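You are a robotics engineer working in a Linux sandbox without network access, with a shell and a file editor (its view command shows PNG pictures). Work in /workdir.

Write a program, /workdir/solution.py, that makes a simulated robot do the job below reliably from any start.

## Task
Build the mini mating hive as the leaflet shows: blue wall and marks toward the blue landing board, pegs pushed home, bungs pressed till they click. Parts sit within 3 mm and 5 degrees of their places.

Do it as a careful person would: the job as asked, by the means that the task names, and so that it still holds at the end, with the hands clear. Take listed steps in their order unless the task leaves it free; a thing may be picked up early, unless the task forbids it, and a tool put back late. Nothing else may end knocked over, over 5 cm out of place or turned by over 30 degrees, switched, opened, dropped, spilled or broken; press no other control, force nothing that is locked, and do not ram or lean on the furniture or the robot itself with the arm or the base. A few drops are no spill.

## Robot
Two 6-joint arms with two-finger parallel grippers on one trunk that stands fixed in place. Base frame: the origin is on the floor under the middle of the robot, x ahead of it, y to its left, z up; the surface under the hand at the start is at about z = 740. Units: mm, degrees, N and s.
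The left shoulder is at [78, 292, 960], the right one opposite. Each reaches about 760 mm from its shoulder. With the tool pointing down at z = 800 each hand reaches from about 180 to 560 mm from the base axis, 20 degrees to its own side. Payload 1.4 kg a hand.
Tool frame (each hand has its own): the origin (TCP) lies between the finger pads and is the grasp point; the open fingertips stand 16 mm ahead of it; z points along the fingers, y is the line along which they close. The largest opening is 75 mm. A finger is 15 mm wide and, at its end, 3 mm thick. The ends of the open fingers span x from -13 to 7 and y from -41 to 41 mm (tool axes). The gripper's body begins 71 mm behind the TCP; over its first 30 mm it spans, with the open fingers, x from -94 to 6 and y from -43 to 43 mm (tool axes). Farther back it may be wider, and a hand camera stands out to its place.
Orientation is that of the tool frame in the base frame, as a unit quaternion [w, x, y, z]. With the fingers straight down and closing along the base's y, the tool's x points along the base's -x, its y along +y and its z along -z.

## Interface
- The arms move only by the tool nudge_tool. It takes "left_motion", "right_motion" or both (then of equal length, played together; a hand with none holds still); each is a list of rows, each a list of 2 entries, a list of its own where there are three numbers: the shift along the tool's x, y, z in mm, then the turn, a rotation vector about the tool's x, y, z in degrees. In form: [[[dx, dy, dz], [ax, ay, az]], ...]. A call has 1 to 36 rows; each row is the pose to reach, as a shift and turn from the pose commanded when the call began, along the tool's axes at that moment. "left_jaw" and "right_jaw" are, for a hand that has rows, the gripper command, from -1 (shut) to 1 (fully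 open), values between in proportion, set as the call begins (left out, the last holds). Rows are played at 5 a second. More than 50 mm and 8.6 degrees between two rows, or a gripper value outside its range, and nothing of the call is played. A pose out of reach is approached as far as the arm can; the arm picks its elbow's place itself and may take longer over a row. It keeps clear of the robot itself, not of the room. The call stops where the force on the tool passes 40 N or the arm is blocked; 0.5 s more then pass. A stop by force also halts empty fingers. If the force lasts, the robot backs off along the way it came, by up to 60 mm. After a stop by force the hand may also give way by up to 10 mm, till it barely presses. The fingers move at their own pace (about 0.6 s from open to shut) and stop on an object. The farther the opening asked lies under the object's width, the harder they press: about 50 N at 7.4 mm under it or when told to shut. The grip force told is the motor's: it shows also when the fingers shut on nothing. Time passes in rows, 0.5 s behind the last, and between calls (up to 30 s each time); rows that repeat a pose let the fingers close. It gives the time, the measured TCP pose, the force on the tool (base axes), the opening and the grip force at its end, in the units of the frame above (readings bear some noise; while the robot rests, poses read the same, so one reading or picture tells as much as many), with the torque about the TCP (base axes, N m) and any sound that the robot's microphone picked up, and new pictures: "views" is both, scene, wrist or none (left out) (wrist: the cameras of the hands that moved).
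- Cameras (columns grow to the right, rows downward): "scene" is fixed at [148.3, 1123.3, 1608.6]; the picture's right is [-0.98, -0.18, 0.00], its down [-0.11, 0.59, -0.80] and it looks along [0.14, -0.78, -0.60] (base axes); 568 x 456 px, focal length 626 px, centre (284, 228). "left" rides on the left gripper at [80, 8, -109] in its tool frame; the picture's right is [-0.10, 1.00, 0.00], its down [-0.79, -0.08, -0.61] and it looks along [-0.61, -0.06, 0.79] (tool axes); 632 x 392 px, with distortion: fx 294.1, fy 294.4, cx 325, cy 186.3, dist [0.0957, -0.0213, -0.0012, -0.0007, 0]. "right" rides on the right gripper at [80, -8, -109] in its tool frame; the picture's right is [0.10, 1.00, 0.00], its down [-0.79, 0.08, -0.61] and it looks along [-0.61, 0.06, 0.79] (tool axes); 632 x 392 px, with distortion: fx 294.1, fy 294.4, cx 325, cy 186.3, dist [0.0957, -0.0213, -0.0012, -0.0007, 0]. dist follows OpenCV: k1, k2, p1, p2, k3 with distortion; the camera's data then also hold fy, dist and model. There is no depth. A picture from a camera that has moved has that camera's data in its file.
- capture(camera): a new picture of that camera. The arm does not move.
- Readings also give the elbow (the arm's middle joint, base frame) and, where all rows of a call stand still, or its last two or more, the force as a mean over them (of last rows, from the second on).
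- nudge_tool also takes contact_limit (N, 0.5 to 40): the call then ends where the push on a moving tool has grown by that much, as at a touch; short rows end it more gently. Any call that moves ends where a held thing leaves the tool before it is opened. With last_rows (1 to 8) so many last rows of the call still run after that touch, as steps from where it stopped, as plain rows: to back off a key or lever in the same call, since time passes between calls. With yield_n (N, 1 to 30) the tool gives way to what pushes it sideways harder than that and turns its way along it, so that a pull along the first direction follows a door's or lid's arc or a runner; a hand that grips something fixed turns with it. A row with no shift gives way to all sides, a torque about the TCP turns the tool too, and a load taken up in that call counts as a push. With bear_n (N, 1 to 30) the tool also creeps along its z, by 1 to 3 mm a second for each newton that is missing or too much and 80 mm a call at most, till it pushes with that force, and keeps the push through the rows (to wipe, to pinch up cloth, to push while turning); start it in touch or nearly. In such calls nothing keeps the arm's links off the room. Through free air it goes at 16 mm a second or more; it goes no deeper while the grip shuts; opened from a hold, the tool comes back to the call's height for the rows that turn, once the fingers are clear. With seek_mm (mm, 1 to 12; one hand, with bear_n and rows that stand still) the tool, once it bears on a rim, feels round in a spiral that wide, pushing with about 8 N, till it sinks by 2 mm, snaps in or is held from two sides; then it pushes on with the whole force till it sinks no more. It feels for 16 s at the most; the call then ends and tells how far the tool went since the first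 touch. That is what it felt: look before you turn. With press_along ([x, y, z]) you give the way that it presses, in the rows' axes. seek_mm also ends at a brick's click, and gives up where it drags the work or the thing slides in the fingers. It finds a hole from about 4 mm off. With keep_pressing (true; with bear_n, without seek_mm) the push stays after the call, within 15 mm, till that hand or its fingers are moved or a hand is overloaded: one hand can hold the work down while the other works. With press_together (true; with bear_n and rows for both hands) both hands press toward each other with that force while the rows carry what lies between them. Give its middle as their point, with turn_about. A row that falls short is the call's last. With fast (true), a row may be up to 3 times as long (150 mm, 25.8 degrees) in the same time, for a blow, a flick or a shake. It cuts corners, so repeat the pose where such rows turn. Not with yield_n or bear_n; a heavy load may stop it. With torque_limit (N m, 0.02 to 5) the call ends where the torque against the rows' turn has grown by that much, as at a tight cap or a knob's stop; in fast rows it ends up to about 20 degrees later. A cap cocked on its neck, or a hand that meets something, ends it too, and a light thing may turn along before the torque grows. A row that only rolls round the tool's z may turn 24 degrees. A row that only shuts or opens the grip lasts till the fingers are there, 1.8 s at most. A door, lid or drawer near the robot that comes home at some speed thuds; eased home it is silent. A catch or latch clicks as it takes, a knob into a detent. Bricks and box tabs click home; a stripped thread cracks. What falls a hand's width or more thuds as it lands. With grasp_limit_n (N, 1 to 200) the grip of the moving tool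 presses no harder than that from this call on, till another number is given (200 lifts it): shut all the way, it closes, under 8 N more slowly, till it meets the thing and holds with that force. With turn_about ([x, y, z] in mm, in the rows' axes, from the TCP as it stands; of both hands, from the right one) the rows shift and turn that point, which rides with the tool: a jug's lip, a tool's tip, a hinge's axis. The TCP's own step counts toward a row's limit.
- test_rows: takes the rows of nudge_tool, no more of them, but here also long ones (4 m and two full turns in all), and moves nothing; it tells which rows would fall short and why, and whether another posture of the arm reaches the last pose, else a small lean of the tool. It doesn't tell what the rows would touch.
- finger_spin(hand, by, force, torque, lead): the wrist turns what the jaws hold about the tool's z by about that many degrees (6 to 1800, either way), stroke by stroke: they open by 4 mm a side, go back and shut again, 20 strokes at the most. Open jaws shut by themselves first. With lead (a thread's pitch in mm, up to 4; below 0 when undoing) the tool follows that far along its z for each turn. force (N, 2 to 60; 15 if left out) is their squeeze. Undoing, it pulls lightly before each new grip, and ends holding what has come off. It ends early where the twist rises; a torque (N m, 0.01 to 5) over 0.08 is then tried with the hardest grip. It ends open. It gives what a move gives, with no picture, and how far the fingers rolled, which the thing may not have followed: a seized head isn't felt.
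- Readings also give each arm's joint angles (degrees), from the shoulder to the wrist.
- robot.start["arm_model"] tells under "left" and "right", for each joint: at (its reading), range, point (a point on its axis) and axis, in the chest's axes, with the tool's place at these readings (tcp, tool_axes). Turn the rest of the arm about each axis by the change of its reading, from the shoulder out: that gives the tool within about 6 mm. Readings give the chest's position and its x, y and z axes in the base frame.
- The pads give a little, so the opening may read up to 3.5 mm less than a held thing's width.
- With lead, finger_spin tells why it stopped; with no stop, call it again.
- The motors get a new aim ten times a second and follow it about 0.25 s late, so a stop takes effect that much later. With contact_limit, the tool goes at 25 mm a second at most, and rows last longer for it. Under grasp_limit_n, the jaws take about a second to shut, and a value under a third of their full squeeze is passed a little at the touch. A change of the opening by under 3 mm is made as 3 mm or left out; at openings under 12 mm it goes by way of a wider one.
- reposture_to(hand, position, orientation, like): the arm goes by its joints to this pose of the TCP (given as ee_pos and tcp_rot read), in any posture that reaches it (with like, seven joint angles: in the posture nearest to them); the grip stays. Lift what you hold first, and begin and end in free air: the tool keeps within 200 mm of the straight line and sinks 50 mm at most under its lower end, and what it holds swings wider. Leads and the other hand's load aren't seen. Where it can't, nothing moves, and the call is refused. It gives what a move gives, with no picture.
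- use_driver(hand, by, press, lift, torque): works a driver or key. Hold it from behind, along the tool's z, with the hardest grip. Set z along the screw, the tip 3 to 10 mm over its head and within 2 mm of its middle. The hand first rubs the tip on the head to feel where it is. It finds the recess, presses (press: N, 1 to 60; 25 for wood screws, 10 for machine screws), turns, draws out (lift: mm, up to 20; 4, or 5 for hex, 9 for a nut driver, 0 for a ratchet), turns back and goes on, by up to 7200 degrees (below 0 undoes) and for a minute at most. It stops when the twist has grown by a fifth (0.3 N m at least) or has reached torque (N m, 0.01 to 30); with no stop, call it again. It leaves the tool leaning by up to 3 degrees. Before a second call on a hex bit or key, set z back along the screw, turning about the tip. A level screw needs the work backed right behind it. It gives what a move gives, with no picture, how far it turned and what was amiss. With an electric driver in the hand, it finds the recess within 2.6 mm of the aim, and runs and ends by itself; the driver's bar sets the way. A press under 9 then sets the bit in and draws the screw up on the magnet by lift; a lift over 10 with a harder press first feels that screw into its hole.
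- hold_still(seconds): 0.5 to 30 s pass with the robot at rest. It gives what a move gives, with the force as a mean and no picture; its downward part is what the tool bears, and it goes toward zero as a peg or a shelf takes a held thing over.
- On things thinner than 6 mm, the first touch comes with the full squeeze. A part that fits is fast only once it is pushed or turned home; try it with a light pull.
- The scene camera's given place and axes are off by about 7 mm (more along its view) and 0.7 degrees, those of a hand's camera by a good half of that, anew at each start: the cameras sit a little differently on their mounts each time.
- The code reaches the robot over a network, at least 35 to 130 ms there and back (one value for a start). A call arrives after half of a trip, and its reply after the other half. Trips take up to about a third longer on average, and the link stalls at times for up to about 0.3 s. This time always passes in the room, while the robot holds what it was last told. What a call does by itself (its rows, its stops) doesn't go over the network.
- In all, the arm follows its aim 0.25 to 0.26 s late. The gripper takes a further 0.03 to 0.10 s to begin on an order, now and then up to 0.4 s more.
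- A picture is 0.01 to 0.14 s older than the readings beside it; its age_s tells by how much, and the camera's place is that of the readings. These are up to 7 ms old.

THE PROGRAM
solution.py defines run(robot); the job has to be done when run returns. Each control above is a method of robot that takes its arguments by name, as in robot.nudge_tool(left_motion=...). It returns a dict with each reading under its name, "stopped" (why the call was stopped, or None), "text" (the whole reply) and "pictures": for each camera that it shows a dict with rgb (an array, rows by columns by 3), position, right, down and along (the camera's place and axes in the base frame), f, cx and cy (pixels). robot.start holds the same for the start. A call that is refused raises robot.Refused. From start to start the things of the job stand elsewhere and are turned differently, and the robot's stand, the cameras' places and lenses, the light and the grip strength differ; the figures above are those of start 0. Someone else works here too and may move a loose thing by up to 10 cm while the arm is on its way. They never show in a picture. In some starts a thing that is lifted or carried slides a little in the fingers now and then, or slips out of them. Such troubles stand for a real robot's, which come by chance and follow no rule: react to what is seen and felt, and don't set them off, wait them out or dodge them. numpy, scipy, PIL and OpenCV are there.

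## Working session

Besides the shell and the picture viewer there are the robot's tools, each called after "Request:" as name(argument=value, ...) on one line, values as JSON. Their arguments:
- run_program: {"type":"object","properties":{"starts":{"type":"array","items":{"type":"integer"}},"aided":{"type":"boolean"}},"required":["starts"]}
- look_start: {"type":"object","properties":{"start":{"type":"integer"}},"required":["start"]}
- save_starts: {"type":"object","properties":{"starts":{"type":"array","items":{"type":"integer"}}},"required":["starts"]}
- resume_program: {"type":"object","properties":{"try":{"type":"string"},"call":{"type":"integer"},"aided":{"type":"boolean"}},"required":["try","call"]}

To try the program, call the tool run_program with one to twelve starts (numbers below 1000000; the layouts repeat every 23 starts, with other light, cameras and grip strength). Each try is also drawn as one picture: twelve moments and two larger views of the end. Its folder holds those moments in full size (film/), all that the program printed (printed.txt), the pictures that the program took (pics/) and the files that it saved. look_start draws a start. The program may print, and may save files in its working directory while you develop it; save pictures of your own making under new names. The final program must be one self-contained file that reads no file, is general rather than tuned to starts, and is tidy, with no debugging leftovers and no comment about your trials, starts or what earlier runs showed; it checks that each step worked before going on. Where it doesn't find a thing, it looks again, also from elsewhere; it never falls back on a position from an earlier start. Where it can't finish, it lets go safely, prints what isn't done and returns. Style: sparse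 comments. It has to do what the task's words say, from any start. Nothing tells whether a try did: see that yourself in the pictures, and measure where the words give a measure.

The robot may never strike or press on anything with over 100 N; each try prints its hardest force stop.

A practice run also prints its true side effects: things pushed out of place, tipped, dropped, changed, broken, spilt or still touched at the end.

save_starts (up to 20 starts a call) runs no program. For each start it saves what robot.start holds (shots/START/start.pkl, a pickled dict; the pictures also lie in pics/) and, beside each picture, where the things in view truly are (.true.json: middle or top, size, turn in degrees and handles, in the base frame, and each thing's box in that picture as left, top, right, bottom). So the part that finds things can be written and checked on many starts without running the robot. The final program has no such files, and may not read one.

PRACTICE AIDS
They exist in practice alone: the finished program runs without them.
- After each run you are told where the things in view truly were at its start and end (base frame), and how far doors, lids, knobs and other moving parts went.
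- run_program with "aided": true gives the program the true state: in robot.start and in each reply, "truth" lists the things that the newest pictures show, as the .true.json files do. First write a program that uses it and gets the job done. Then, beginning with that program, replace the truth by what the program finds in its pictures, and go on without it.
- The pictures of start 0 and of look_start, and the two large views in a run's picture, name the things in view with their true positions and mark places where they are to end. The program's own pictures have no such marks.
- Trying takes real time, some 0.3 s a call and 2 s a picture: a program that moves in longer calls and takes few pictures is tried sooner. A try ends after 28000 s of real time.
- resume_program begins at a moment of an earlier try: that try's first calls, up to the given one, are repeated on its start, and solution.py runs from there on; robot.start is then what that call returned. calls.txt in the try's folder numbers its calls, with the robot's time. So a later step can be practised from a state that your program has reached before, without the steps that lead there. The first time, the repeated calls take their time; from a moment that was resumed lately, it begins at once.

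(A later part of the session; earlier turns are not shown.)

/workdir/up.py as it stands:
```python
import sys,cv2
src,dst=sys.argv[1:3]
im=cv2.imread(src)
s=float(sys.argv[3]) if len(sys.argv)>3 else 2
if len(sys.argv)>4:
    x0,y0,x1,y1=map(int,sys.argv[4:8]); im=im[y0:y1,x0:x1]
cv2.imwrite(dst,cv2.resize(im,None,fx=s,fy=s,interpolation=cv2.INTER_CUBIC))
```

```bash
cd /workdir; python3 - <<'E'
import json,collections
T=collections.defaultdict(list)
for s in range(26):
    seen={}
    for c in ['scene','left','right']:
        try: d=json.load(open(f'shots/{s}/pics/000_{c}.true.json'))
        except Exception as e: continue
        for t in d['things']:
            seen[(t['name'],tuple(t['centre']))]=t
    for t in seen.values(): T[t['name']].append((s,t))
for n,l in T.items():
    print(n,l[0][1]['size'],len(l), set(k for s,t in l for k in t))
    if n in('mini frame','long side wall','vent wall','feeder partition'): l=l[:4]
    print('  ',' | '.join(f"{s}:{int(t['centre'][0])},{int(t['centre'][1])},{int(t['centre'][2])} y{int(t['yaw'])}"+(f" t{t['tilt']}" if t['tilt'] else '') for s,t in l))
E
```

```text
hive floor [275.0, 170.0, 15.0] 26 {'size', 'box', 'foot_top_z', 'name', 'tilt', 'yaw', 'centre'}
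   0:395,73,747 y-91 | 1:445,139,747 y-96 | 2:445,130,747 y-90 | 3:395,80,747 y-90 | 4:467,32,747 y-91 | 5:477,12,747 y-91 | 6:445,80,747 y-90 | 7:509,32,747 y-84 | 8:511,77,747 y-95 | 9:395,48,747 y-91 | 10:434,22,747 y-89 | 11:445,30,747 y-90 | 12:508,74,747 y-96 | 13:395,30,747 y-90 | 14:392,128,747 y-89 | 15:495,130,747 y-90 | 16:445,131,747 y-90 | 17:495,30,747 y-90 | 18:384,36,747 y-88 | 19:378,191,747 y-89 | 20:396,139,747 y-90 | 21:462,163,747 y-91 | 22:396,37,747 y-88 | 23:395,73,747 y-91 | 24:445,139,747 y-96 | 25:445,130,747 y-90
long side wall [236.0, 5.0, 114.0] 52 {'size', 'box', 'foot_top_z', 'name', 'tilt', 'yaw', 'centre'}
   0:475,361,807 y-96 | 0:508,357,807 y-96 | 1:520,470,807 y-87 | 1:553,472,807 y-87
entrance wall [151.0, 12.0, 123.0] 26 {'size', 'box', 'foot_top_z', 'name', 'tilt', 'yaw', 'centre'}
   0:373,372,811 y-96 | 1:418,465,811 y-87 | 2:453,466,811 y-93 | 3:404,333,811 y-80 | 4:465,363,811 y-97 | 5:429,388,811 y-98 | 6:458,341,811 y-80 | 7:495,356,811 y-77 | 8:488,356,811 y-73 | 9:368,328,811 y-88 | 10:372,360,811 y-85 | 11:471,375,811 y-96 | 12:475,401,811 y-85 | 13:373,307,811 y-90 | 14:376,430,811 y-90 | 15:511,426,811 y-78 | 16:463,439,811 y-93 | 17:497,369,811 y-115 | 18:412,292,811 y-74 | 19:390,531,811 y-99 | 20:400,402,811 y-70 | 21:426,501,811 y-92 | 22:381,330,811 y-88 | 23:373,372,811 y-96 | 24:418,465,811 y-87 | 25:453,466,811 y-93
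vent wall [151.0, 12.0, 123.0] 26 {'size', 'box', 'foot_top_z', 'name', 'tilt', 'yaw', 'centre'}
   0:406,369,811 y-96 | 1:451,467,811 y-87 | 2:486,464,811 y-93 | 3:436,339,811 y-80
feeder partition [151.0, 5.0, 100.0] 26 {'size', 'box', 'foot_top_z', 'name', 'tilt', 'yaw', 'centre'}
   0:442,365,800 y-96 | 1:487,468,800 y-87 | 2:522,461,800 y-93 | 3:472,345,800 y-80
floor screen [100.0, 70.0, 20.0] 26 {'size', 'box', 'foot_top_z', 'name', 'tilt', 'yaw', 'centre'}
   0:229,190,750 y6 | 1:286,206,750 y98 | 2:288,225,750 y6 | 3:223,167,750 y-33 | 4:313,119,750 y110 | 5:266,140,750 y-2 | 6:280,193,750 y-99 | 7:306,135,750 y-92 | 8:331,186,750 y-84 | 9:229,127,750 y-68 | 10:266,117,750 y-98 | 11:285,135,750 y-83 | 12:344,184,750 y-85 | 13:203,128,750 y-85 | 14:232,207,750 y91 | 15:340,241,750 y-76 | 16:290,238,750 y-100 | 17:320,124,750 y-90 | 18:207,119,750 y-87 | 19:209,297,750 y-103 | 20:215,250,750 y-85 | 21:292,272,750 y-79 | 22:217,157,750 y-89 | 23:229,190,750 y6 | 24:286,206,750 y98 | 25:288,225,750 y6
feeder cup [82.0, 39.0, 97.0] 26 {'size', 'box', 'foot_top_z', 'name', 'tilt', 'yaw', 'centre'}
   0:485,-299,788 y-70 | 1:663,-261,788 y42 | 2:465,-255,788 y68 | 3:620,-341,788 y88 | 4:346,-473,788 y160 | 5:619,-286,788 y156 | 6:637,-296,788 y38 | 7:664,-321,788 y-54 | 8:660,-403,788 y-152 | 9:577,-341,788 y-160 | 10:519,-438,788 y-119 | 11:588,-434,788 y-44 | 12:597,-323,788 y-56 | 13:560,-233,788 y107 | 14:438,-244,788 y179 | 15:611,-237,788 y123 | 16:505,-331,788 y40 | 17:677,-270,788 y144 | 18:552,-382,788 y-47 | 19:680,-154,788 y168 | 20:671,-204,788 y-20 | 21:498,-224,788 y-6 | 22:396,-356,788 y175 | 23:485,-299,788 y-70 | 24:663,-261,788 y42 | 25:465,-255,788 y68
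feeder ladder [72.0, 30.0, 99.0] 26 {'size', 'box', 'foot_top_z', 'name', 'tilt', 'yaw', 'centre'}
   0:490,-427,789 y71 | 1:402,-283,789 y66 | 2:678,-213,789 y-178 | 3:464,-339,789 y118 | 4:433,-384,789 y149 | 5:478,-450,789 y128 | 6:533,-386,789 y57 | 7:710,-410,789 y-11 | 8:651,-329,789 y-178 | 9:377,-468,789 y-151 | 10:390,-465,789 y-117 | 11:436,-384,789 y4 | 12:674,3,789 y105 | 13:660,-304,789 y-177 | 14:627,-141,789 y91 | 15:514,-317,789 y-85 | 16:722,-217,789 y-116 | 17:505,-349,789 y-151 | 18:461,-389,789 y-102 | 19:541,-219,789 y-106 | 20:530,-251,789 y90 | 21:399,-333,789 y-19 | 22:622,-269,789 y-107 | 23:490,-427,789 y71 | 24:402,-283,789 y66 | 25:678,-213,789 y-178
mini frame [131.0, 18.0, 76.0] 104 {'size', 'box', 'foot_top_z', 'name', 'tilt', 'yaw', 'centre'}
   0:491,-163,788 y-91 | 0:529,-163,788 y-91 | 0:567,-164,788 y-91 | 0:605,-164,788 y-91
entrance slide [40.0, 20.0, 96.0] 26 {'size', 'box', 'foot_top_z', 'name', 'tilt', 'yaw', 'centre'}
   0:211,104,798 y-96 t1 | 1:203,108,798 y-89 t1 | 2:236,102,798 y-87 t1 | 3:303,106,754 y128 t65 | 4:243,19,798 y-90 t1 | 5:207,21,744 y167 t77 | 6:271,-63,751 y-163 t69 | 7:276,29,798 y-90 t1 | 8:316,80,798 y-95 t1 | 9:314,22,757 y90 t73 | 10:209,23,776 y12 t34 | 11:246,31,798 y-92 t1 | 12:282,126,744 y144 t77 | 13:190,8,798 y-86 t1 | 14:190,106,798 y-92 t1 | 15:352,-52,744 y99 t77 | 16:223,134,744 y-1 t77 | 17:302,21,798 y-84 t1 | 18:519,107,744 y94 t77 | 19:512,289,744 y21 t77 | 20:253,-29,751 y154 t69 | 21:265,174,798 y-93 t1 | 22:201,36,776 y17 t34 | 23:211,104,798 y-96 t1 | 24:203,108,798 y-89 t1 | 25:236,102,798 y-87 t1
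vent slide [40.0, 20.0, 96.0] 26 {'size', 'box', 'foot_top_z', 'name', 'tilt', 'yaw', 'centre'}
   0:540,148,744 y4 t77 | 1:249,109,798 y-89 t1 | 2:592,52,744 y-150 t77 | 3:553,-6,744 y-155 t77 | 4:289,18,798 y-90 t1 | 5:269,-170,744 y43 t77 | 6:297,68,798 y-90 t1 | 7:322,30,798 y-90 t1 | 8:362,77,798 y-95 t1 | 9:545,180,744 y-23 t77 | 10:300,-12,765 y-81 t86 | 11:335,-74,752 y-1 t90 | 12:366,117,745 y73 t79 | 13:236,12,798 y-86 t1 | 14:556,256,744 y-133 t77 | 15:287,182,752 y-133 t90 | 16:308,199,753 y-39 t90 | 17:651,-92,744 y-145 t77 | 18:238,10,798 y-88 t1 | 19:247,168,798 y-90 t1 | 20:523,56,744 y-1 t77 | 21:311,171,798 y-93 t1 | 22:247,18,798 y-90 t1 | 23:540,148,744 y4 t77 | 24:249,109,798 y-89 t1 | 25:592,52,744 y-150 t77
inner cover [226.0, 135.0, 23.0] 26 {'size', 'box', 'foot_top_z', 'name', 'tilt', 'yaw', 'centre'}
   0:333,-209,751 y-95 | 1:254,-207,751 y-103 | 2:306,-195,751 y-97 | 3:246,-230,751 y-91 | 4:285,-288,751 y-92 | 5:298,-361,751 y-95 | 6:298,-254,751 y-97 | 7:329,-252,751 y-90 | 8:341,-226,751 y-87 | 9:259,-263,751 y-93 | 10:255,-313,751 y-100 | 11:301,-291,751 y-86 | 12:356,-240,751 y-90 | 13:232,-312,751 y-90 | 14:262,-224,751 y-89 | 15:355,-260,751 y90 | 16:300,-178,751 y-82 | 17:362,-269,751 y-83 | 18:234,-278,751 y-89 | 19:265,-146,751 y-102 | 20:272,-212,751 y95 | 21:341,-139,751 y-91 | 22:247,-288,751 y-96 | 23:333,-209,751 y-95 | 24:254,-207,751 y-103 | 25:306,-195,751 y-97
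```

```bash
cd /workdir; cat > solution.py <<'E'
import numpy as np, os, time, sys
from scipy.spatial.transform import Rotation as Rot

def q2R(q): return Rot.from_quat([q[1],q[2],q[3],q[0]]).as_matrix()
DOWN=np.diag([-1.,1,-1])
def ori(yaw=0,pitch=0,roll=0):
    return Rot.from_euler('z',yaw,degrees=True).as_matrix()@Rot.from_euler('y',-pitch,degrees=True).as_matrix()@Rot.from_euler('x',roll,degrees=True).as_matrix()@DOWN
class Arm:
    def __init__(s,robot,n):
        s.r=robot;s.n=n;s.p=np.array(robot.start[n+'_ee_pos'],float);s.R=q2R(robot.start[n+'_tcp_rot'])
    def go(s,p,R,**kw):
        d=s.R.T@(np.array(p)-s.p); a=Rot.from_matrix(s.R.T@R).as_rotvec(degrees=True)
        n=int(max(1,np.ceil(np.linalg.norm(d)/35),np.ceil(np.linalg.norm(a)/7)))
        rows=[[list(d*k/n),list(a*k/n)] for k in list(range(1,n+1))+[n,n]]
        o=s.r.nudge_tool(**{s.n+'_motion':rows},**kw)
        s.p=np.array(p,float);s.R=R
        print('cmd',p,'err',np.round(np.array(o[s.n+'_ee_pos'])-p,1),np.round(Rot.from_matrix(q2R(o[s.n+'_tcp_rot'])@R.T).as_rotvec(degrees=True),1),o['stopped'],o[s.n+'_joint angles'],o['t'],o[s.n+'_wrist_force'])
        return o
def run(robot):
    print(os.getcwd(),os.listdir('.'),os.cpu_count(),sys.version)
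    print([m for m in dir(robot) if not m.startswith('_')])
    print(robot.start.get('truth'))
    L=Arm(robot,'left')
    L.go([330,80,1050],ori(0,0),views='wrist')
    o=L.go([480,80,1050],ori(0,10),views='wrist')
    print(o['text']); print(o.keys())
    L.go([560,80,1020],ori(0,15),views='wrist')
    L.go([600,180,1000],ori(0,15),views='wrist')
    L.go([600,80,1000],ori(0,15),views='wrist')
    L.go([600,-20,1000],ori(0,15),views='wrist')
    o=robot.capture(camera='scene'); print(o['text']); print(o.keys())
E
```

```text
(no output)
```

Request:
run_program(starts=[0], aided=true)

```text
start 0: the program ran to its end; ended at 8 s after 7 calls; force stops 0; side effects: none; picture: runs/004_start0/film.png
truly, at the start (base frame, mm): hive floor middle [395.0, 73.0, 747.0], turned -91.0 degrees; long side wall middle [475.0, 361.0, 807.0], turned -96.0 degrees; long side wall middle [508.0, 357.0, 807.0], turned -96.0 degrees; entrance wall middle [373.0, 372.0, 811.0], turned -96.0 degrees; vent wall middle [406.0, 369.0, 811.0], turned -96.0 degrees; feeder partition middle [442.0, 365.0, 800.0], turned -96.0 degrees; floor screen middle [229.0, 190.0, 750.0], turned 6.0 degrees; feeder cup middle [485.0, -299.0, 788.0], turned -70.0 degrees; feeder ladder middle [490.0, -427.0, 789.0], turned 71.0 degrees; mini frame middle [491.0, -163.0, 788.0], turned -91.0 degrees; mini frame middle [529.0, -163.0, 788.0], turned -91.0 degrees; mini frame middle [567.0, -164.0, 788.0], turned -91.0 degrees; mini frame middle [605.0, -164.0, 788.0], turned -91.0 degrees; entrance slide middle [211.0, 104.0, 798.0], turned -96.0 degrees; vent slide middle [540.0, 148.0, 744.0], turned 4.0 degrees; inner cover middle [333.0, -209.0, 751.0], turned -95.0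 degrees
truly, at the end (base frame, mm): hive floor middle [395.0, 73.0, 747.0], turned -91.0 degrees; long side wall middle [475.0, 361.0, 807.0], turned -96.0 degrees; long side wall middle [508.0, 357.0, 807.0], turned -96.0 degrees; entrance wall middle [373.0, 372.0, 811.0], turned -96.0 degrees; vent wall middle [406.0, 369.0, 811.0], turned -96.0 degrees; feeder partition middle [442.0, 365.0, 800.0], turned -96.0 degrees; floor screen middle [229.0, 190.0, 750.0], turned 6.0 degrees; feeder cup middle [485.0, -299.0, 788.0], turned -70.0 degrees; feeder ladder middle [490.0, -427.0, 789.0], turned 71.0 degrees; mini frame middle [491.0, -163.0, 788.0], turned -91.0 degrees; mini frame middle [529.0, -163.0, 788.0], turned -91.0 degrees; mini frame middle [567.0, -164.0, 788.0], turned -91.0 degrees; mini frame middle [605.0, -164.0, 788.0], turned -91.0 degrees; entrance slide middle [211.0, 104.0, 798.0], turned -96.0 degrees; vent slide middle [540.0, 148.0, 744.0], turned 4.0 degrees; inner cover middle [333.0, -209.0, 751.0], turned -95.0 degrees
size': [40.0, 20.0, 96.0], 'yaw': 4.0, 'tilt': 77, 'foot_top_z': [723.0, 765.0]}, {'name': 'inner cover', 'centre': [333.0, -209.0, 751.0], 'size': [226.0, 135.0, 23.0], 'yaw': -95.0, 'tilt': 0, 'foot_top_z': [740.0, 763.0]}]
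cmd [330, 80, 1050] err [-22.9  57.8 -24.4] [-0.3 -1.5 -1.3] None [29.5, 13.2, 0.0, 79.2, 86.2, 90.5, 28.3] 1.0 [-3.4, 2.3, -2.8]
cmd [480, 80, 1050] err [-103.4   51.5  -23.5] [-0.7  4.8  0.3] None [25.7, 26.0, 0.0, 61.1, 88.1, 91.6, 26.0] 2.2 [-5.5, 2.2, -3.2]
t: 2.2
left_ee_pos: [376.6, 131.5, 1026.5]
left_tcp_rot: [0.045, -0.003, 0.999, -0.006]
left_wrist_force: [-5.5, 2.2, -3.2]
left_ft_torque: [-0.04, 0.05, 0.06]
left_gripper_width: 74.9
left_gripper_force: 0.0
left_joint angles: [25.7, 26.0, 0.0, 61.1, 88.1, 91.6, 26.0]
left_elbow: [182.0, 240.7, 1197.0]
left hand out of reach, approached as far as the arm can: row 3 (row 3: joint 4 at its end (1 is at the shoulder); short by 11.0 mm and 0.0 degrees)
right_ee_pos: [279.7, -435.9, 952.3]
right_tcp_rot: [-0.012, 0.008, 1.0, -0.002]
right_wrist_force: [-0.2, 0.1, -0.8]
right_ft_torque: [0.0, 0.0, 0.01]
right_gripper_width: 74.9
right_gripper_force: 0.1
right_joint angles: [-27.0, 6.8, 0.0, 104.0, 70.3, 90.7, -26.1]
right_elbow: [106.0, -322.9, 1222.0]
left joints allow a turn about the tool's z of: [150.0, -90.0]
chest position: [-0.1, -0.0, 959.9]
chest axes: [[1.0, 0.0, 0.0], [0.0, 1.0, 0.0], [0.0, 0.0, 1.0]]
dict_keys(['stopped', 'text', 't', 'left_ee_pos', 'left_tcp_rot', 'left_wrist_force', 'left_ft_torque', 'left_gripper_width', 'left_gripper_force', 'left_joint angles', 'left_elbow', 'left hand out of reach, approached as far as the arm can', 'right_ee_pos', 'right_tcp_rot', 'right_wrist_force', 'right_ft_torque', 'right_gripper_width', 'right_gripper_force', 'right_joint angles', 'right_elbow', "left joints allow a turn about the tool's z of", 'chest position', 'chest axes', 'truth', 'pictures'])
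cmd [560, 80, 1020] err [-106.    51.5  -27.2] [-0.7  5.2 -0.1] None [22.2, 39.6, 0.0, 47.1, 84.0, 93.1, 22.0] 3.8 [-5.3, 1.5, -2.7]
cmd [600, 180, 1000] err [-102.7   55.6  -24.8] [0.6 3.7 0.5] None [8.4, 41.1, 0.0, 48.7, 79.1, 92.4, 8.7] 5.5 [-2.3, 0.0, -0.1]
cmd [600, 80, 1000] err [-98.6  51.2 -27.1] [-1.1  2.9 -1.5] None [20.2, 54.1, 0.0, 25.7, 88.4, 92.8, 18.6] 7.1 [0.9, -0.8, 1.1]
cmd [600, -20, 1000] err [-98.9 149.7 -26.9] [-1.   2.9 -1.2] None [20.4, 54.4, 0.0, 25.0, 88.8, 93.0, 19.1] 7.9 [0.9, 0.6, 0.3]
taken
dict_keys(['stopped', 'text', 'taken', 'truth', 'pictures'])
```

```bash
cd /workdir; ls runs/004_start0 runs/004_start0/*/; head -c 600 runs/004_start0/printed.txt; cat runs/004_start0/calls.txt | cut -c1-300; python3 up.py runs/004_start0/pics/005_left.png v/a.png 2.5
```

```text
runs/004_start0:
calls.txt
film
film.png
pics
printed.txt
solution.py

runs/004_start0/film/:
00_0s.png
01_0s.png
02_6s.png
03_6s.png
04_6s.png
05_6s.png
06_8s.png
07_8s.png
08_8s.png
09_8s.png
10_8s.png
11_8s.png

runs/004_start0/pics/:
000_left.json
000_left.png
000_right.json
000_right.png
000_scene.json
000_scene.png
001_left.json
001_left.png
002_left.json
002_left.png
003_left.json
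003_left.png
004_left.json
004_left.png
006_left.json
006_left.png
007_left.json
007_left.png
008_scene.json
008_scene.png
/workdir/runs/004_start0 ['.link', 'solution.py', 'printed.txt', 'pics'] 2 3.13.15 (main, Aug  5 2026, 12:25:43) [GCC 15.3.0]
['Refused', 'start']
[{'name': 'hive floor', 'centre': [395.0, 73.0, 747.0], 'size': [275.0, 170.0, 15.0], 'yaw': -91.0, 'tilt': 0, 'foot_top_z': [740.0, 755.0]}, {'name': 'long side wall', 'centre': [475.0, 361.0, 807.0], 'size': [236.0, 5.0, 114.0], 'yaw': -96.0, 'tilt': 0, 'foot_top_z': [750.0, 863.0]}, {'name': 'long side wall', 'centre': [508.0, 357.0, 807.0], 'size': [236.0, 5.0, 114.0], 'yaw': -96.0, 'tilt': 0, 'foot_top_z': [750.0, 863.0]}, {'name': 'entrance wa1 1.0 s nudge_tool
2 2.2 s nudge_tool
3 3.8 s nudge_tool
4 5.5 s nudge_tool
5 7.1 s nudge_tool
6 7.9 s nudge_tool
7 8.0 s capture[ WARN:0@0.009] global loadsave.cpp:275 findDecoder imread_('runs/004_start0/pics/005_left.png'): can't open/read file: check file path/integrity
Traceback (most recent call last):
  File "/workdir/up.py", line 7, in <module>
    cv2.imwrite(dst,cv2.resize(im,None,fx=s,fy=s,interpolation=cv2.INTER_CUBIC))
                    ~~~~~~~~~~^^^^^^^^^^^^^^^^^^^^^^^^^^^^^^^^^^^^^^^^^^^^^^^^^
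cv2.error: OpenCV(4.12.0) /io/opencv/modules/imgproc/src/resize.cpp:4208: error: (-215:Assertion failed) !ssize.empty() in function 'resize'
```

View /workdir/v/a.png

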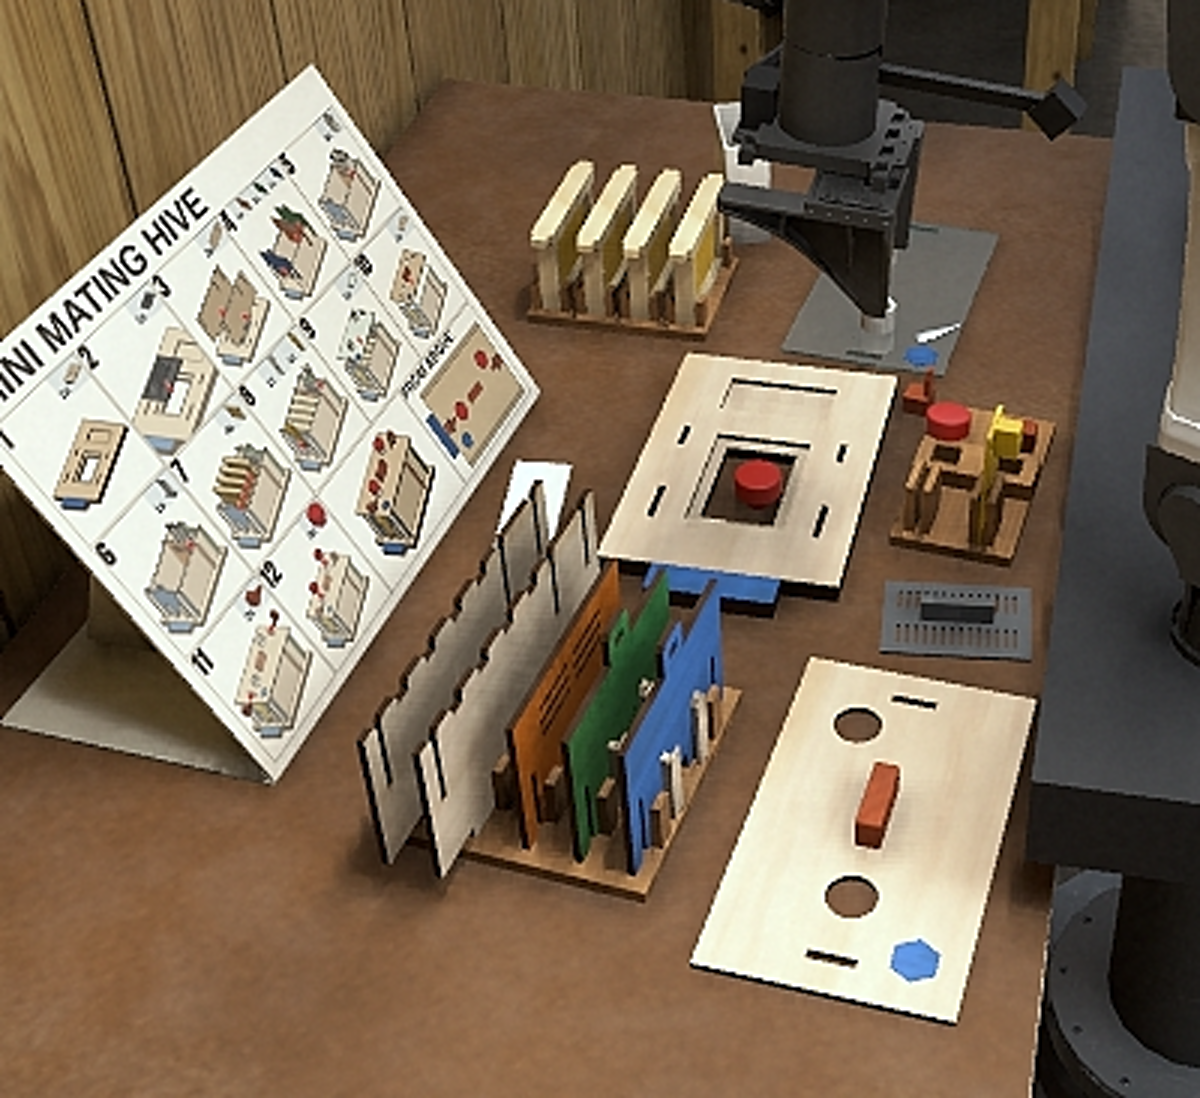

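```bash
cd /workdir; python3 up.py runs/004_start0/pics/006_left.png v/a.png 2
```

```text
(no output)
```

View /workdir/v/a.png

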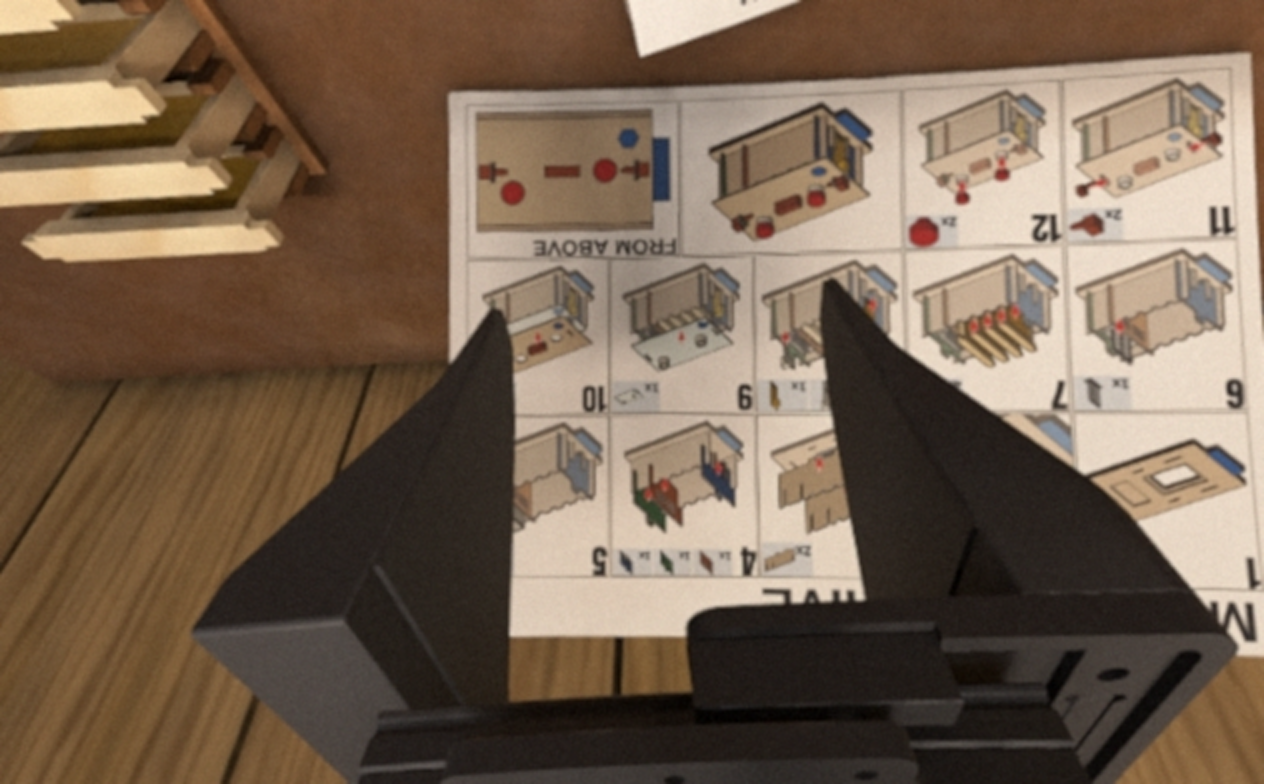

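```bash
cd /workdir; cat > k0.py <<'E'
import pickle,numpy as np
from scipy.spatial.transform import Rotation as Rot
from scipy.optimize import least_squares
np.set_printoptions(precision=3,suppress=True,linewidth=200)
def q2R(q): return Rot.from_quat([q[1],q[2],q[3],q[0]]).as_matrix()
for s in range(0,40,4):
    d=pickle.load(open(f'shots/{s}/start.pkl','rb'))
    print(s,d['chest position'],d['chest axes'][0])
    for h in ['left','right']:
        m=d['arm_model'][h]; 
        # undo joints to a reference posture
        ref=np.array([0,0,0,90,90,90,0.]); P=np.array(m['point']);A=np.array(m['axis']);tcp=np.array(m['tcp']);T=np.array(m['tool_axes'])
        for j in range(7):
            if j==2: continue
            R=Rot.from_rotvec(A[j]/np.linalg.norm(A[j])*(ref[j]-m['at'][j]),degrees=True).as_matrix(); c=P[j].copy()
            P[j+1:]=(P[j+1:]-c)@R.T+c;A[j+1:]=A[j+1:]@R.T;tcp=R@(tcp-c)+c;T=T@R.T
        if s<5: print(h,P.round(2).tolist(),A.round(4).tolist(),tcp,T.round(4).tolist())
        p=d['pictures'][h]; R=q2R(d[h+'_tcp_rot'])
        print('  ',h,R.T@(p['position']-d[h+'_ee_pos']),R.T@p['right'],R.T@p['along'],p['f'],p['fy'],p['cx'],p['cy'],p['dist'],p['rgb'].shape)
    p=d['pictures']['scene'];print('   scene',p['position'],p['f'],p['rgb'].shape,p.get('dist'))
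E
python3 k0.py
```

```text
0 [-0.1, -0.0, 959.9] [1.0, -0.0004, 0.0]
left [[60.0, 300.0, -40.9], [79.95, 299.96, 0.0], [79.95, 299.96, 0.0], [80.03, 300.03, 264.0], [325.04, 299.96, 324.02], [364.55, 299.98, 249.95], [324.98, 300.0, 214.72]] [[0.0, 0.0, -1.0], [0.0, 1.0, 0.0], [0.0, 0.0, 0.0], [0.0, 1.0, -0.0], [0.0, 1.0, -0.0], [1.0, -0.0, -0.0], [-0.0, -0.0, 1.0]] [280.992 300.018  83.675] [[-1.0, -0.0, 0.0], [-0.0001, 1.0, -0.0], [0.0, 0.0, -1.0]]
   left [  80.544    7.898 -108.721] [-0.097  0.995 -0.   ] [-0.609 -0.059  0.791] 294.1 294.4 325.0 186.3 [ 0.096 -0.021 -0.001 -0.001  0.   ] (392, 632, 3)
right [[60.0, -300.0, -40.9], [79.95, -299.96, -0.0], [79.95, -299.96, -0.0], [79.99, -300.03, 264.05], [325.03, -299.91, 324.01], [364.47, -299.98, 250.03], [324.96, -300.0, 214.69]] [[0.0, 0.0, 1.0], [-0.0, 1.0, 0.0], [0.0, 0.0, 0.0], [-0.0, 1.0, -0.0], [-0.0, 1.0, 0.0], [-1.0, -0.0, 0.0002], [-0.0002, -0.0001, -1.0]] [ 281.009 -299.987   83.7  ] [[-1.0, -0.0001, 0.0001], [-0.0, 1.0, -0.0001], [-0.0002, -0.0001, -1.0]]
   right [  79.81    -8.176 -108.6  ] [0.098 0.995 0.001] [-0.611  0.059  0.79 ] 294.1 294.4 325.0 186.3 [ 0.096 -0.021 -0.001 -0.001  0.   ] (392, 632, 3)
   scene [ 148.3 1123.3 1608.6] 626.4 (456, 568, 3) None
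4 [0.2, -0.1, 959.8] [1.0, -0.0004, 0.0]
left [[60.0, 300.0, -40.9], [79.98, 299.92, -0.0], [79.98, 299.92, -0.0], [80.02, 299.93, 264.0], [325.0, 299.93, 323.99], [364.54, 299.99, 249.98], [325.03, 300.0, 214.69]] [[0.0, 0.0, -1.0], [-0.0, 1.0, 0.0], [0.0, 0.0, 0.0], [-0.0, 1.0, -0.0], [-0.0, 1.0, -0.0], [1.0, 0.0, 0.0001], [-0.0001, 0.0, 1.0]] [280.999 299.976  83.656] [[-1.0, -0.0001, -0.0], [-0.0001, 1.0, 0.0], [0.0001, -0.0, -1.0]]
   left [  80.072    8.186 -108.495] [-0.098  0.995 -0.001] [-0.609 -0.059  0.791] 294.1 294.4 325.0 186.3 [ 0.096 -0.021 -0.001 -0.001  0.   ] (392, 632, 3)
right [[60.0, -300.0, -40.9], [80.0, -300.01, 0.0], [80.0, -300.01, 0.0], [79.99, -299.97, 264.01], [325.03, -299.94, 324.01], [364.51, -299.98, 249.96], [325.01, -300.01, 214.7]] [[0.0, 0.0, 1.0], [-0.0001, 1.0, 0.0], [0.0, 0.0, 0.0], [-0.0001, 1.0, 0.0], [-0.0001, 1.0, 0.0], [-1.0, -0.0001, 0.0], [-0.0, 0.0001, -1.0]] [ 281.003 -300.003   83.737] [[-1.0, -0.0001, 0.0], [-0.0001, 1.0, 0.0001], [-0.0, 0.0001, -1.0]]
   right [  80.181   -8.189 -108.744] [0.096 0.995 0.001] [-0.611  0.058  0.79 ] 294.1 294.4 325.0 186.3 [ 0.096 -0.021 -0.001 -0.001  0.   ] (392, 632, 3)
   scene [ 235.  -591.6 1730.1] 393.9 (456, 568, 3) None
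8 [-0.1, -0.2, 959.9] [1.0, -0.0004, 0.0]
   left [  80.083    8.646 -108.368] [-0.097  0.995 -0.   ] [-0.61  -0.059  0.79 ] 294.1 294.4 325.0 186.3 [ 0.096 -0.021 -0.001 -0.001  0.   ] (392, 632, 3)
   right [  80.132   -8.41  -108.664] [ 0.097  0.995 -0.001] [-0.611  0.061  0.79 ] 294.1 294.4 325.0 186.3 [ 0.096 -0.021 -0.001 -0.001  0.   ] (392, 632, 3)
   scene [-112.8  619.7 2015.9] 626.4 (456, 568, 3) None
12 [-0.1, 0.0, 960.2] [1.0, -0.0004, 0.0]
   left [  79.796    7.723 -108.381] [-0.097  0.995 -0.001] [-0.611 -0.058  0.789] 294.1 294.4 325.0 186.3 [ 0.096 -0.021 -0.001 -0.001  0.   ] (392, 632, 3)
   right [  80.681   -7.997 -108.893] [ 0.099  0.995 -0.001] [-0.611  0.061  0.789] 294.1 294.4 325.0 186.3 [ 0.096 -0.021 -0.001 -0.001  0.   ] (392, 632, 3)
   scene [ 279.2  111.7 1848.5] 519.8 (456, 568, 3) None
16 [0.0, -0.0, 960.0] [1.0, 0.0, 0.0]
   left [  80.431    8.168 -108.613] [-0.099  0.995 -0.001] [-0.609 -0.06   0.791] 294.1 294.4 325.0 186.3 [ 0.096 -0.021 -0.001 -0.001  0.   ] (392, 632, 3)
   right [  79.636   -8.056 -108.876] [0.098 0.995 0.001] [-0.608  0.059  0.792] 294.1 294.4 325.0 186.3 [ 0.096 -0.021 -0.001 -0.001  0.   ] (392, 632, 3)
   scene [ 109.7 1119.4 1662.9] 626.4 (456, 568, 3) None
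20 [-0.0, 0.1, 960.0] [1.0, -0.0004, 0.0]
   left [  79.534    7.898 -108.486] [-0.096  0.995 -0.001] [-0.609 -0.058  0.791] 294.1 294.4 325.0 186.3 [ 0.096 -0.021 -0.001 -0.001  0.   ] (392, 632, 3)
   right [  80.645   -7.891 -108.666] [0.097 0.995 0.   ] [-0.608  0.059  0.791] 294.1 294.4 325.0 186.3 [ 0.096 -0.021 -0.001 -0.001  0.   ] (392, 632, 3)
   scene [ 179.7 -445.7 1690.1] 512.1 (456, 568, 3) None
24 [0.1, 0.1, 960.2] [1.0, -0.0004, 0.0]
   left [  80.311    7.685 -108.662] [-0.097  0.995 -0.001] [-0.61  -0.059  0.79 ] 294.1 294.4 325.0 186.3 [ 0.096 -0.021 -0.001 -0.001  0.   ] (392, 632, 3)
   right [  79.743   -8.049 -108.7  ] [0.099 0.995 0.002] [-0.61   0.059  0.79 ] 294.1 294.4 325.0 186.3 [ 0.096 -0.021 -0.001 -0.001  0.   ] (392, 632, 3)
   scene [  32.8 1237.9 1607.3] 626.4 (456, 568, 3) None
28 [-0.0, -0.1, 959.9] [1.0, -0.0004, 0.0]
   left [  79.425    7.645 -108.447] [-0.096  0.995  0.   ] [-0.608 -0.059  0.791] 294.1 294.4 325.0 186.3 [ 0.096 -0.021 -0.001 -0.001  0.   ] (392, 632, 3)
   right [  80.845   -7.939 -108.885] [ 0.098  0.995 -0.001] [-0.609  0.061  0.791] 294.1 294.4 325.0 186.3 [ 0.096 -0.021 -0.001 -0.001  0.   ] (392, 632, 3)
   scene [ -13.9  177.5 2191.7] 626.4 (456, 568, 3) None
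32 [-0.2, 0.0, 959.9] [1.0, -0.0004, 0.0]
   left [  79.731    8.182 -108.613] [-0.097  0.995  0.002] [-0.609 -0.061  0.791] 294.1 294.4 325.0 186.3 [ 0.096 -0.021 -0.001 -0.001  0.   ] (392, 632, 3)
   right [  80.6     -8.275 -109.175] [0.097 0.995 0.001] [-0.61   0.058  0.79 ] 294.1 294.4 325.0 186.3 [ 0.096 -0.021 -0.001 -0.001  0.   ] (392, 632, 3)
   scene [ -33.7  348.4 2127.5] 578.6 (456, 568, 3) None
36 [-0.1, 0.1, 959.8] [1.0, -0.0004, 0.0]
   left [  79.747    8.709 -108.366] [-0.097  0.995  0.001] [-0.61 -0.06  0.79] 294.1 294.4 325.0 186.3 [ 0.096 -0.021 -0.001 -0.001  0.   ] (392, 632, 3)
   right [  80.156   -8.559 -108.959] [0.095 0.995 0.   ] [-0.61   0.058  0.791] 294.1 294.4 325.0 186.3 [ 0.096 -0.021 -0.001 -0.001  0.   ] (392, 632, 3)
   scene [ 103.1  708.2 1530.2] 549.7 (456, 568, 3) None
```

```bash
cd /workdir; mkdir -p src; cat > src/kin.py <<'E'
import numpy as np
from scipy.spatial.transform import Rotation as Rot
def rv(v): return Rot.from_rotvec(np.array(v,float),degrees=True).as_matrix()
def rvec(R): return Rot.from_matrix(R).as_rotvec(degrees=True)
def rx(a):
    c,s=np.cos(np.radians(a)),np.sin(np.radians(a)); return np.array([[1,0,0],[0,c,-s],[0,s,c]])
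def ry(a):
    c,s=np.cos(np.radians(a)),np.sin(np.radians(a)); return np.array([[c,0,s],[0,1,0],[-s,0,c]])
def rz(a):
    c,s=np.cos(np.radians(a)),np.sin(np.radians(a)); return np.array([[c,-s,0],[s,c,0],[0,0,1]])
def pose(p=(0,0,0),R=None):
    T=np.eye(4);T[:3,3]=p
    if R is not None:T[:3,:3]=R
    return T
def inv(T): return pose(-T[:3,:3].T@T[:3,3],T[:3,:3].T)
def q2R(q): return Rot.from_quat([q[1],q[2],q[3],q[0]]).as_matrix()
DOWN=np.diag([-1.,1,-1])
LO=np.array([-148,-88,2,-88,2,-118.]);HI=np.array([173,118,175,88,178,118.])
FORE=np.hypot(245,60);FA=np.degrees(np.arctan2(60,245))
def fk(side,q,links=False):
    T=pose([60,300*side,960],rz(-side*q[0]));L=[T]
    for p,R in (([20,0,0],ry(q[1])),([0,0,264],ry(q[2]-90)),([245,0,60],ry(q[3]-90)),([0,0,-74],rx(side*(q[4]-90))),([0,0,0],rz(side*q[5])),([-44,0,-166.3],DOWN)):
        T=T@pose(p,R);L.append(T)
    return L if links else T
def ik(side,T):
    R=T[:3,:3];C=T[:3,3]-166.3*R[:,2]-44*R[:,0]-[60,300*side,960]
    a=np.degrees(np.arctan2(C[1],C[0]));M=rz(-a)@R@DOWN
    roll=-np.degrees(np.arcsin(np.clip(M[1,2],-1,1)));pit=np.degrees(np.arctan2(M[0,2],M[2,2]));yaw=np.degrees(np.arctan2(M[1,0],M[1,1]))
    x=np.hypot(C[0],C[1])-20+74*np.sin(np.radians(pit));z=C[2]+74*np.cos(np.radians(pit))
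    c=(x*x+z*z-264**2-FORE**2)/(2*264*FORE)
    if abs(c)>1:return None
    e=np.arccos(c);q2=np.degrees(np.arctan2(x,z)-np.arctan2(FORE*np.sin(e),264+FORE*np.cos(e)));q3=np.degrees(e)+FA
    return np.array([-side*a,q2,q3,pit+180-q2-q3,90+side*roll,side*yaw])
def margin(q): return -99 if q is None else min((q-LO).min(),(HI-q).min())
def ori(yaw=0,pitch=0,roll=0): return rz(yaw)@ry(-pitch)@rx(roll)@DOWN
def mount(side):
    r=np.array([-.0972*side,.9953,0]);a=np.array([-.6096,-.0595*side,.7905]);r/=np.linalg.norm(r);a-=r*(r@a);a/=np.linalg.norm(a)
    return pose([80.1,8.1*side,-108.7],np.c_[r,np.cross(a,r),a])
E
cat > src/exp.py <<'E'
import pickle,time
LOG=[]
class Arm:
    def __init__(s,robot,n):
        s.r=robot;s.n=n;s.side=1 if n=='left' else -1
        s.T=pose(robot.start[n+'_ee_pos'],q2R(robot.start[n+'_tcp_rot']));s.o=robot.start
    def read(s): return pose(s.o[s.n+'_ee_pos'],q2R(s.o[s.n+'_tcp_rot']))
    def rows(s,Ts,**kw):
        rows=[]
        for T in Ts:
            D=inv(s.T)@T;rows.append([D[:3,3].tolist(),rvec(D[:3,:3]).tolist()])
        o=s.r.nudge_tool(**{s.n+'_motion':rows},**kw);s.T=Ts[-1];s.o=o
        o2=dict(o);o2['cmd']=s.T;o2['hand']=s.n;o2.pop('truth',None);LOG.append(o2)
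        if o['stopped'] or 'out of reach' in o['text']:print('STOP',o['stopped'],o['text'])
        return o
    def go(s,T,**kw):
        q0=ik(s.side,s.T);q1=ik(s.side,T)
        if margin(q1)<0: print('unreachable',T[:3,3],q1);return None
        for n in range(1,100):
            Ts=[fk(s.side,q0+(q1-q0)*k/n) for k in range(n+1)]
            if all(np.linalg.norm(a[:3,3]-b[:3,3])<40 and np.linalg.norm(rvec(a[:3,:3].T@b[:3,:3]))<8 for a,b in zip(Ts,Ts[1:])):break
        Ts=Ts[1:]+[T]*2
        while len(Ts)>36:s.rows(Ts[:30]);Ts=Ts[30:]
        return s.rows(Ts,**kw)
    def look(s,target,dist,az,el,zmin=900,pix=-12):
        # camera sees target from azimuth az (direction of view), el below the horizon
        best=None
        for spin in (0,10,-10,20,-20,35,-35,50,-50,70,-70,90,-90):
          for px in (pix,pix-8,pix+8):
            d=rz(az)@ry(el)@[1,0,0];r=rz(az)@[0,1,0]
            Rc=np.c_[r,np.cross(d,r),d]@rz(spin)@rx(px)
            T=pose(np.array(target)-dist*d,Rc)@inv(mount(s.side))
            q=ik(s.side,T)
            tip=min((T@[x,y,z,1])[2] for x,y,z in [(0,41,16),(0,-41,16),(-94,43,-71),(-94,-43,-71)])
            if margin(q)>3 and tip>zmin: return s.go(T,views='wrist')
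        print('no view',target,dist,az,el)
def save(): pickle.dump(LOG,open('log.pkl','wb'))
E
python3 - <<'E'
import sys,pickle,cv2;sys.path.insert(0,'src')
from kin import *
np.set_printoptions(precision=2,suppress=True,linewidth=200)
for s in range(40):
    d=pickle.load(open(f'shots/{s}/start.pkl','rb'));o=[]
    for h,sd in (('left',1),('right',-1)):
        T=pose(d[h+'_ee_pos'],q2R(d[h+'_tcp_rot']));q=np.delete(d['arm_model'][h]['at'],2)
        if s<2:print(fk(sd,q)[:3,3]-T[:3,3],ik(sd,fk(sd,q))-q,ik(sd,T)-q)
        g=cv2.cvtColor(d['pictures'][h]['rgb'],cv2.COLOR_RGB2GRAY).astype(np.float32)
        G=lambda s:np.hypot(*np.gradient(cv2.GaussianBlur(g,(0,0),s)))
        o.append(np.percentile(G(.5),99.5)/np.percentile(G(2),99.5));o.append(np.median(g))
    print(s,np.round(o,2),end=' ')
E
```

```text
[-0.3  -0.02  0.13] [ 0. -0.  0. -0.  0.  0.] [-0.03  0.05 -0.02 -0.04 -0.02 -0.09]
[ 0.3   0.25 -0.08] [ 0.  0.  0. -0.  0.  0.] [-0.06  0.08 -0.08  0.12  0.04 -0.  ]
0 [ 1.96 88.    1.86 94.  ] [-0.13  0.25  0.09] [-0. -0.  0. -0.  0. -0.] [ 0.01  0.1  -0.07  0.04 -0.05  0.05]
[0.14 0.04 0.15] [ 0. -0.  0. -0.  0.  0.] [ 0.03 -0.08  0.14 -0.1   0.05  0.12]
1 [ 2.65 73.    1.88 86.  ] 2 [ 2.66 77.    1.76 91.  ] 3 [ 2.28 75.    2.23 97.  ] 4 [ 2.21 76.    2.33 94.  ] 5 [ 2.17 80.    2.05 91.  ] 6 [ 1.85 91.    2.01 88.  ] 7 [ 2.42 74.    1.75 95.  ] 8 [ 2.33 81.    2.08 88.  ] 9 [  2.52  77.     2.22 108.  ] 10 [ 2.13 90.    1.94 94.  ] 11 [ 2.1  75.    2.08 88.  ] 12 [ 2.31 83.    2.68 82.  ] 13 [ 2.39 60.    1.97 90.  ] 14 [ 2.06 94.    2.32 83.  ] 15 [ 2.4  86.    2.64 78.  ] 16 [ 1.85 81.    2.36 93.  ] 17 [  2.13  89.     2.42 103.  ] 18 [ 2.22 80.    1.89 98.  ] 19 [ 2.28 79.    1.92 91.  ] 20 [ 2.22 87.    2.32 98.  ] 21 [ 2.67 83.    2.21 88.  ] 22 [  2.35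  75.     1.9  108.  ] 23 [ 2.24 86.    2.25 82.  ] 24 [  2.74 109.     1.98  97.  ] 25 [ 2.1  77.    2.02 81.  ] 26 [ 1.93 72.    2.26 75.  ] 27 [ 1.88 67.    2.14 88.  ] 28 [ 2.1  78.    2.15 94.  ] 29 [ 2.05 74.    1.9  98.  ] 30 [ 2.37 78.    2.05 92.  ] 31 [ 2.3  87.    1.84 91.  ] 32 [ 2.3  80.    1.92 94.  ] 33 [ 2.25 97.    2.   80.  ] 34 [  2.3   80.     2.21 100.  ] 35 [ 2.67 73.    2.62 90.  ] 36 [ 2.68 81.    1.96 90.  ] 37 [ 2.63 75.    2.09 94.  ] 38 [ 2.6  75.    1.97 88.  ] 39 [ 2.48 77.    1.93 85.  ] 
```

```bash
cd /workdir; cat > src/t1.py <<'E'
def run(robot):
    L=Arm(robot,'left');R=Arm(robot,'right')
    t=time.time()
    R.go(pose([280,-450,980],ori()))
    def lk(*a,**k):
        o=L.look(*a,**k)
        if o: print(len(LOG)-1,a,np.round(L.T[:3,3]))
    for y in (240,140,40):
        lk([730,y,830],230,-10,45,zmin=880)
    lk([445,139,750],330,-20,60)
    lk([445,139,750],300,-20,80)
    lk([445,139,750],240,-20,65,zmin=800)
    lk([445,139,750],240,-80,60,zmin=800)
    lk([445,139,750],240,40,60,zmin=800)
    lk([445,139,750],300,-20,80)
    lk([225,75,760],270,-60,80,zmin=870)
    lk([225,75,770],270,-90,55,zmin=860)
    lk([225,75,770],270,-120,55,zmin=860)
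    lk([286,206,750],200,-90,60,zmin=800)
    lk([286,206,750],200,0,70,zmin=800)
    lk([260,470,750],300,0,80,zmin=880)
    lk([260,470,750],280,70,65,zmin=880)
    lk([440,467,810],280,0,45,zmin=890)
    lk([440,467,810],280,20,60,zmin=890)
    lk([480,467,810],280,70,50,zmin=890)
    lk([480,467,810],280,-50,50,zmin=890)
    lk([480,467,810],280,0,80,zmin=890)
    print(time.time()-t)
    save()
E
cat src/kin.py src/exp.py src/t1.py > solution.py
```

```text
(no output)
```

Request:
run_program(starts=[1])

```text
start 1: the program ran to its end; ended at 52 s after 19 calls; force stops 0; side effects: none; picture: runs/005_start1/film.png
truly, at the start (base frame, mm): hive floor middle [445.0, 139.0, 747.0], turned -96.0 degrees; long side wall middle [520.0, 470.0, 807.0], turned -87.0 degrees; long side wall middle [553.0, 472.0, 807.0], turned -87.0 degrees; entrance wall middle [418.0, 465.0, 811.0], turned -87.0 degrees; vent wall middle [451.0, 467.0, 811.0], turned -87.0 degrees; feeder partition middle [487.0, 468.0, 800.0], turned -87.0 degrees; floor screen middle [286.0, 206.0, 750.0], turned 98.0 degrees; feeder cup middle [663.0, -261.0, 788.0], turned 42.0 degrees; feeder ladder middle [402.0, -283.0, 789.0], turned 66.0 degrees; mini frame middle [452.0, -118.0, 788.0], turned -114.0 degrees; mini frame middle [487.0, -133.0, 788.0], turned -114.0 degrees; mini frame middle [522.0, -149.0, 788.0], turned -114.0 degrees; mini frame middle [556.0, -164.0, 788.0], turned -114.0 degrees; entrance slide middle [203.0, 108.0, 798.0], turned -89.0 degrees; vent slide middle [249.0, 109.0, 798.0], turned -89.0 degrees; inner cover middle [254.0, -207.0, 751.0], turned -103.0 degrees
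truly, at the end (base frame, mm): hive floor middle [445.0, 139.0, 747.0], turned -96.0 degrees; long side wall middle [520.0, 470.0, 807.0], turned -87.0 degrees; long side wall middle [553.0, 472.0, 807.0], turned -87.0 degrees; entrance wall middle [418.0, 465.0, 811.0], turned -87.0 degrees; vent wall middle [451.0, 467.0, 811.0], turned -87.0 degrees; feeder partition middle [487.0, 468.0, 800.0], turned -87.0 degrees; floor screen middle [286.0, 206.0, 750.0], turned 98.0 degrees; feeder cup middle [663.0, -261.0, 788.0], turned 42.0 degrees; feeder ladder middle [402.0, -283.0, 789.0], turned 66.0 degrees; mini frame middle [452.0, -118.0, 788.0], turned -114.0 degrees; mini frame middle [487.0, -133.0, 788.0], turned -114.0 degrees; mini frame middle [522.0, -149.0, 788.0], turned -114.0 degrees; mini frame middle [556.0, -164.0, 788.0], turned -114.0 degrees; entrance slide middle [203.0, 108.0, 798.0], turned -89.0 degrees; vent slide middle [249.0, 109.0, 798.0], turned -89.0 degrees; inner cover middle [254.0, -207.0, 751.0], turned -103.0 degrees
no view [730, 240, 830] 230 -10 45
no view [730, 140, 830] 230 -10 45
no view [730, 40, 830] 230 -10 45
1 ([445, 139, 750], 330, -20, 60) [373. 165. 933.]
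2 ([445, 139, 750], 300, -20, 80) [454. 171. 924.]
3 ([445, 139, 750], 240, -20, 65) [424. 146. 858.]
4 ([445, 139, 750], 240, -80, 60) [439. 170. 855.]
5 ([445, 139, 750], 240, 40, 60) [421. 118. 855.]
6 ([445, 139, 750], 300, -20, 80) [454. 171. 924.]
7 ([225, 75, 760], 270, -60, 80) [225.  74. 899.]
8 ([225, 75, 770], 270, -90, 55) [225. 133. 897.]
9 ([225, 75, 770], 270, -120, 55) [254. 125. 897.]
10 ([286, 206, 750], 200, -90, 60) [286. 218. 821.]
11 ([286, 206, 750], 200, 0, 70) [287. 206. 822.]
12 ([260, 470, 750], 300, 0, 80) [256. 470. 919.]
13 ([260, 470, 750], 280, 70, 65) [252. 447. 906.]
14 ([440, 467, 810], 280, 0, 45) [354. 467. 932.]
15 ([440, 467, 810], 280, 20, 60) [392. 449. 950.]
16 ([480, 467, 810], 280, 70, 50) [455. 396. 939.]
17 ([480, 467, 810], 280, -50, 50) [431. 524. 939.]
18 ([480, 467, 810], 280, 0, 80) [463. 443. 956.]
63.76917743682861
```

```bash
cd /workdir; cat > mont.py <<'E'
import sys,pickle,cv2,numpy as np
run=sys.argv[1];idx=[int(i) for i in sys.argv[2].split(',')];s=float(sys.argv[3]);cols=int(sys.argv[4])
L=pickle.load(open(f'runs/{run}/log.pkl','rb'))
ims=[]
for i in idx:
    im=L[i]['pictures'][L[i]['hand']]['rgb'][:,:,::-1]
    if len(sys.argv)>5:
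        x0,y0,x1,y1=map(int,sys.argv[5:9]); im=im[y0:y1,x0:x1]
    im=cv2.resize(im,None,fx=s,fy=s,interpolation=cv2.INTER_CUBIC);cv2.putText(im,str(i),(5,20),0,.7,(0,255,255),2);ims.append(im)
while len(ims)%cols:ims.append(ims[0]*0)
cv2.imwrite('v/a.png',np.vstack([np.hstack(ims[r:r+cols]) for r in range(0,len(ims),cols)]))
E
python3 mont.py 005_start1 2,3,4,5,7,8,9,10 1.4 2 0 0 632 310
```

```text
(no output)
```

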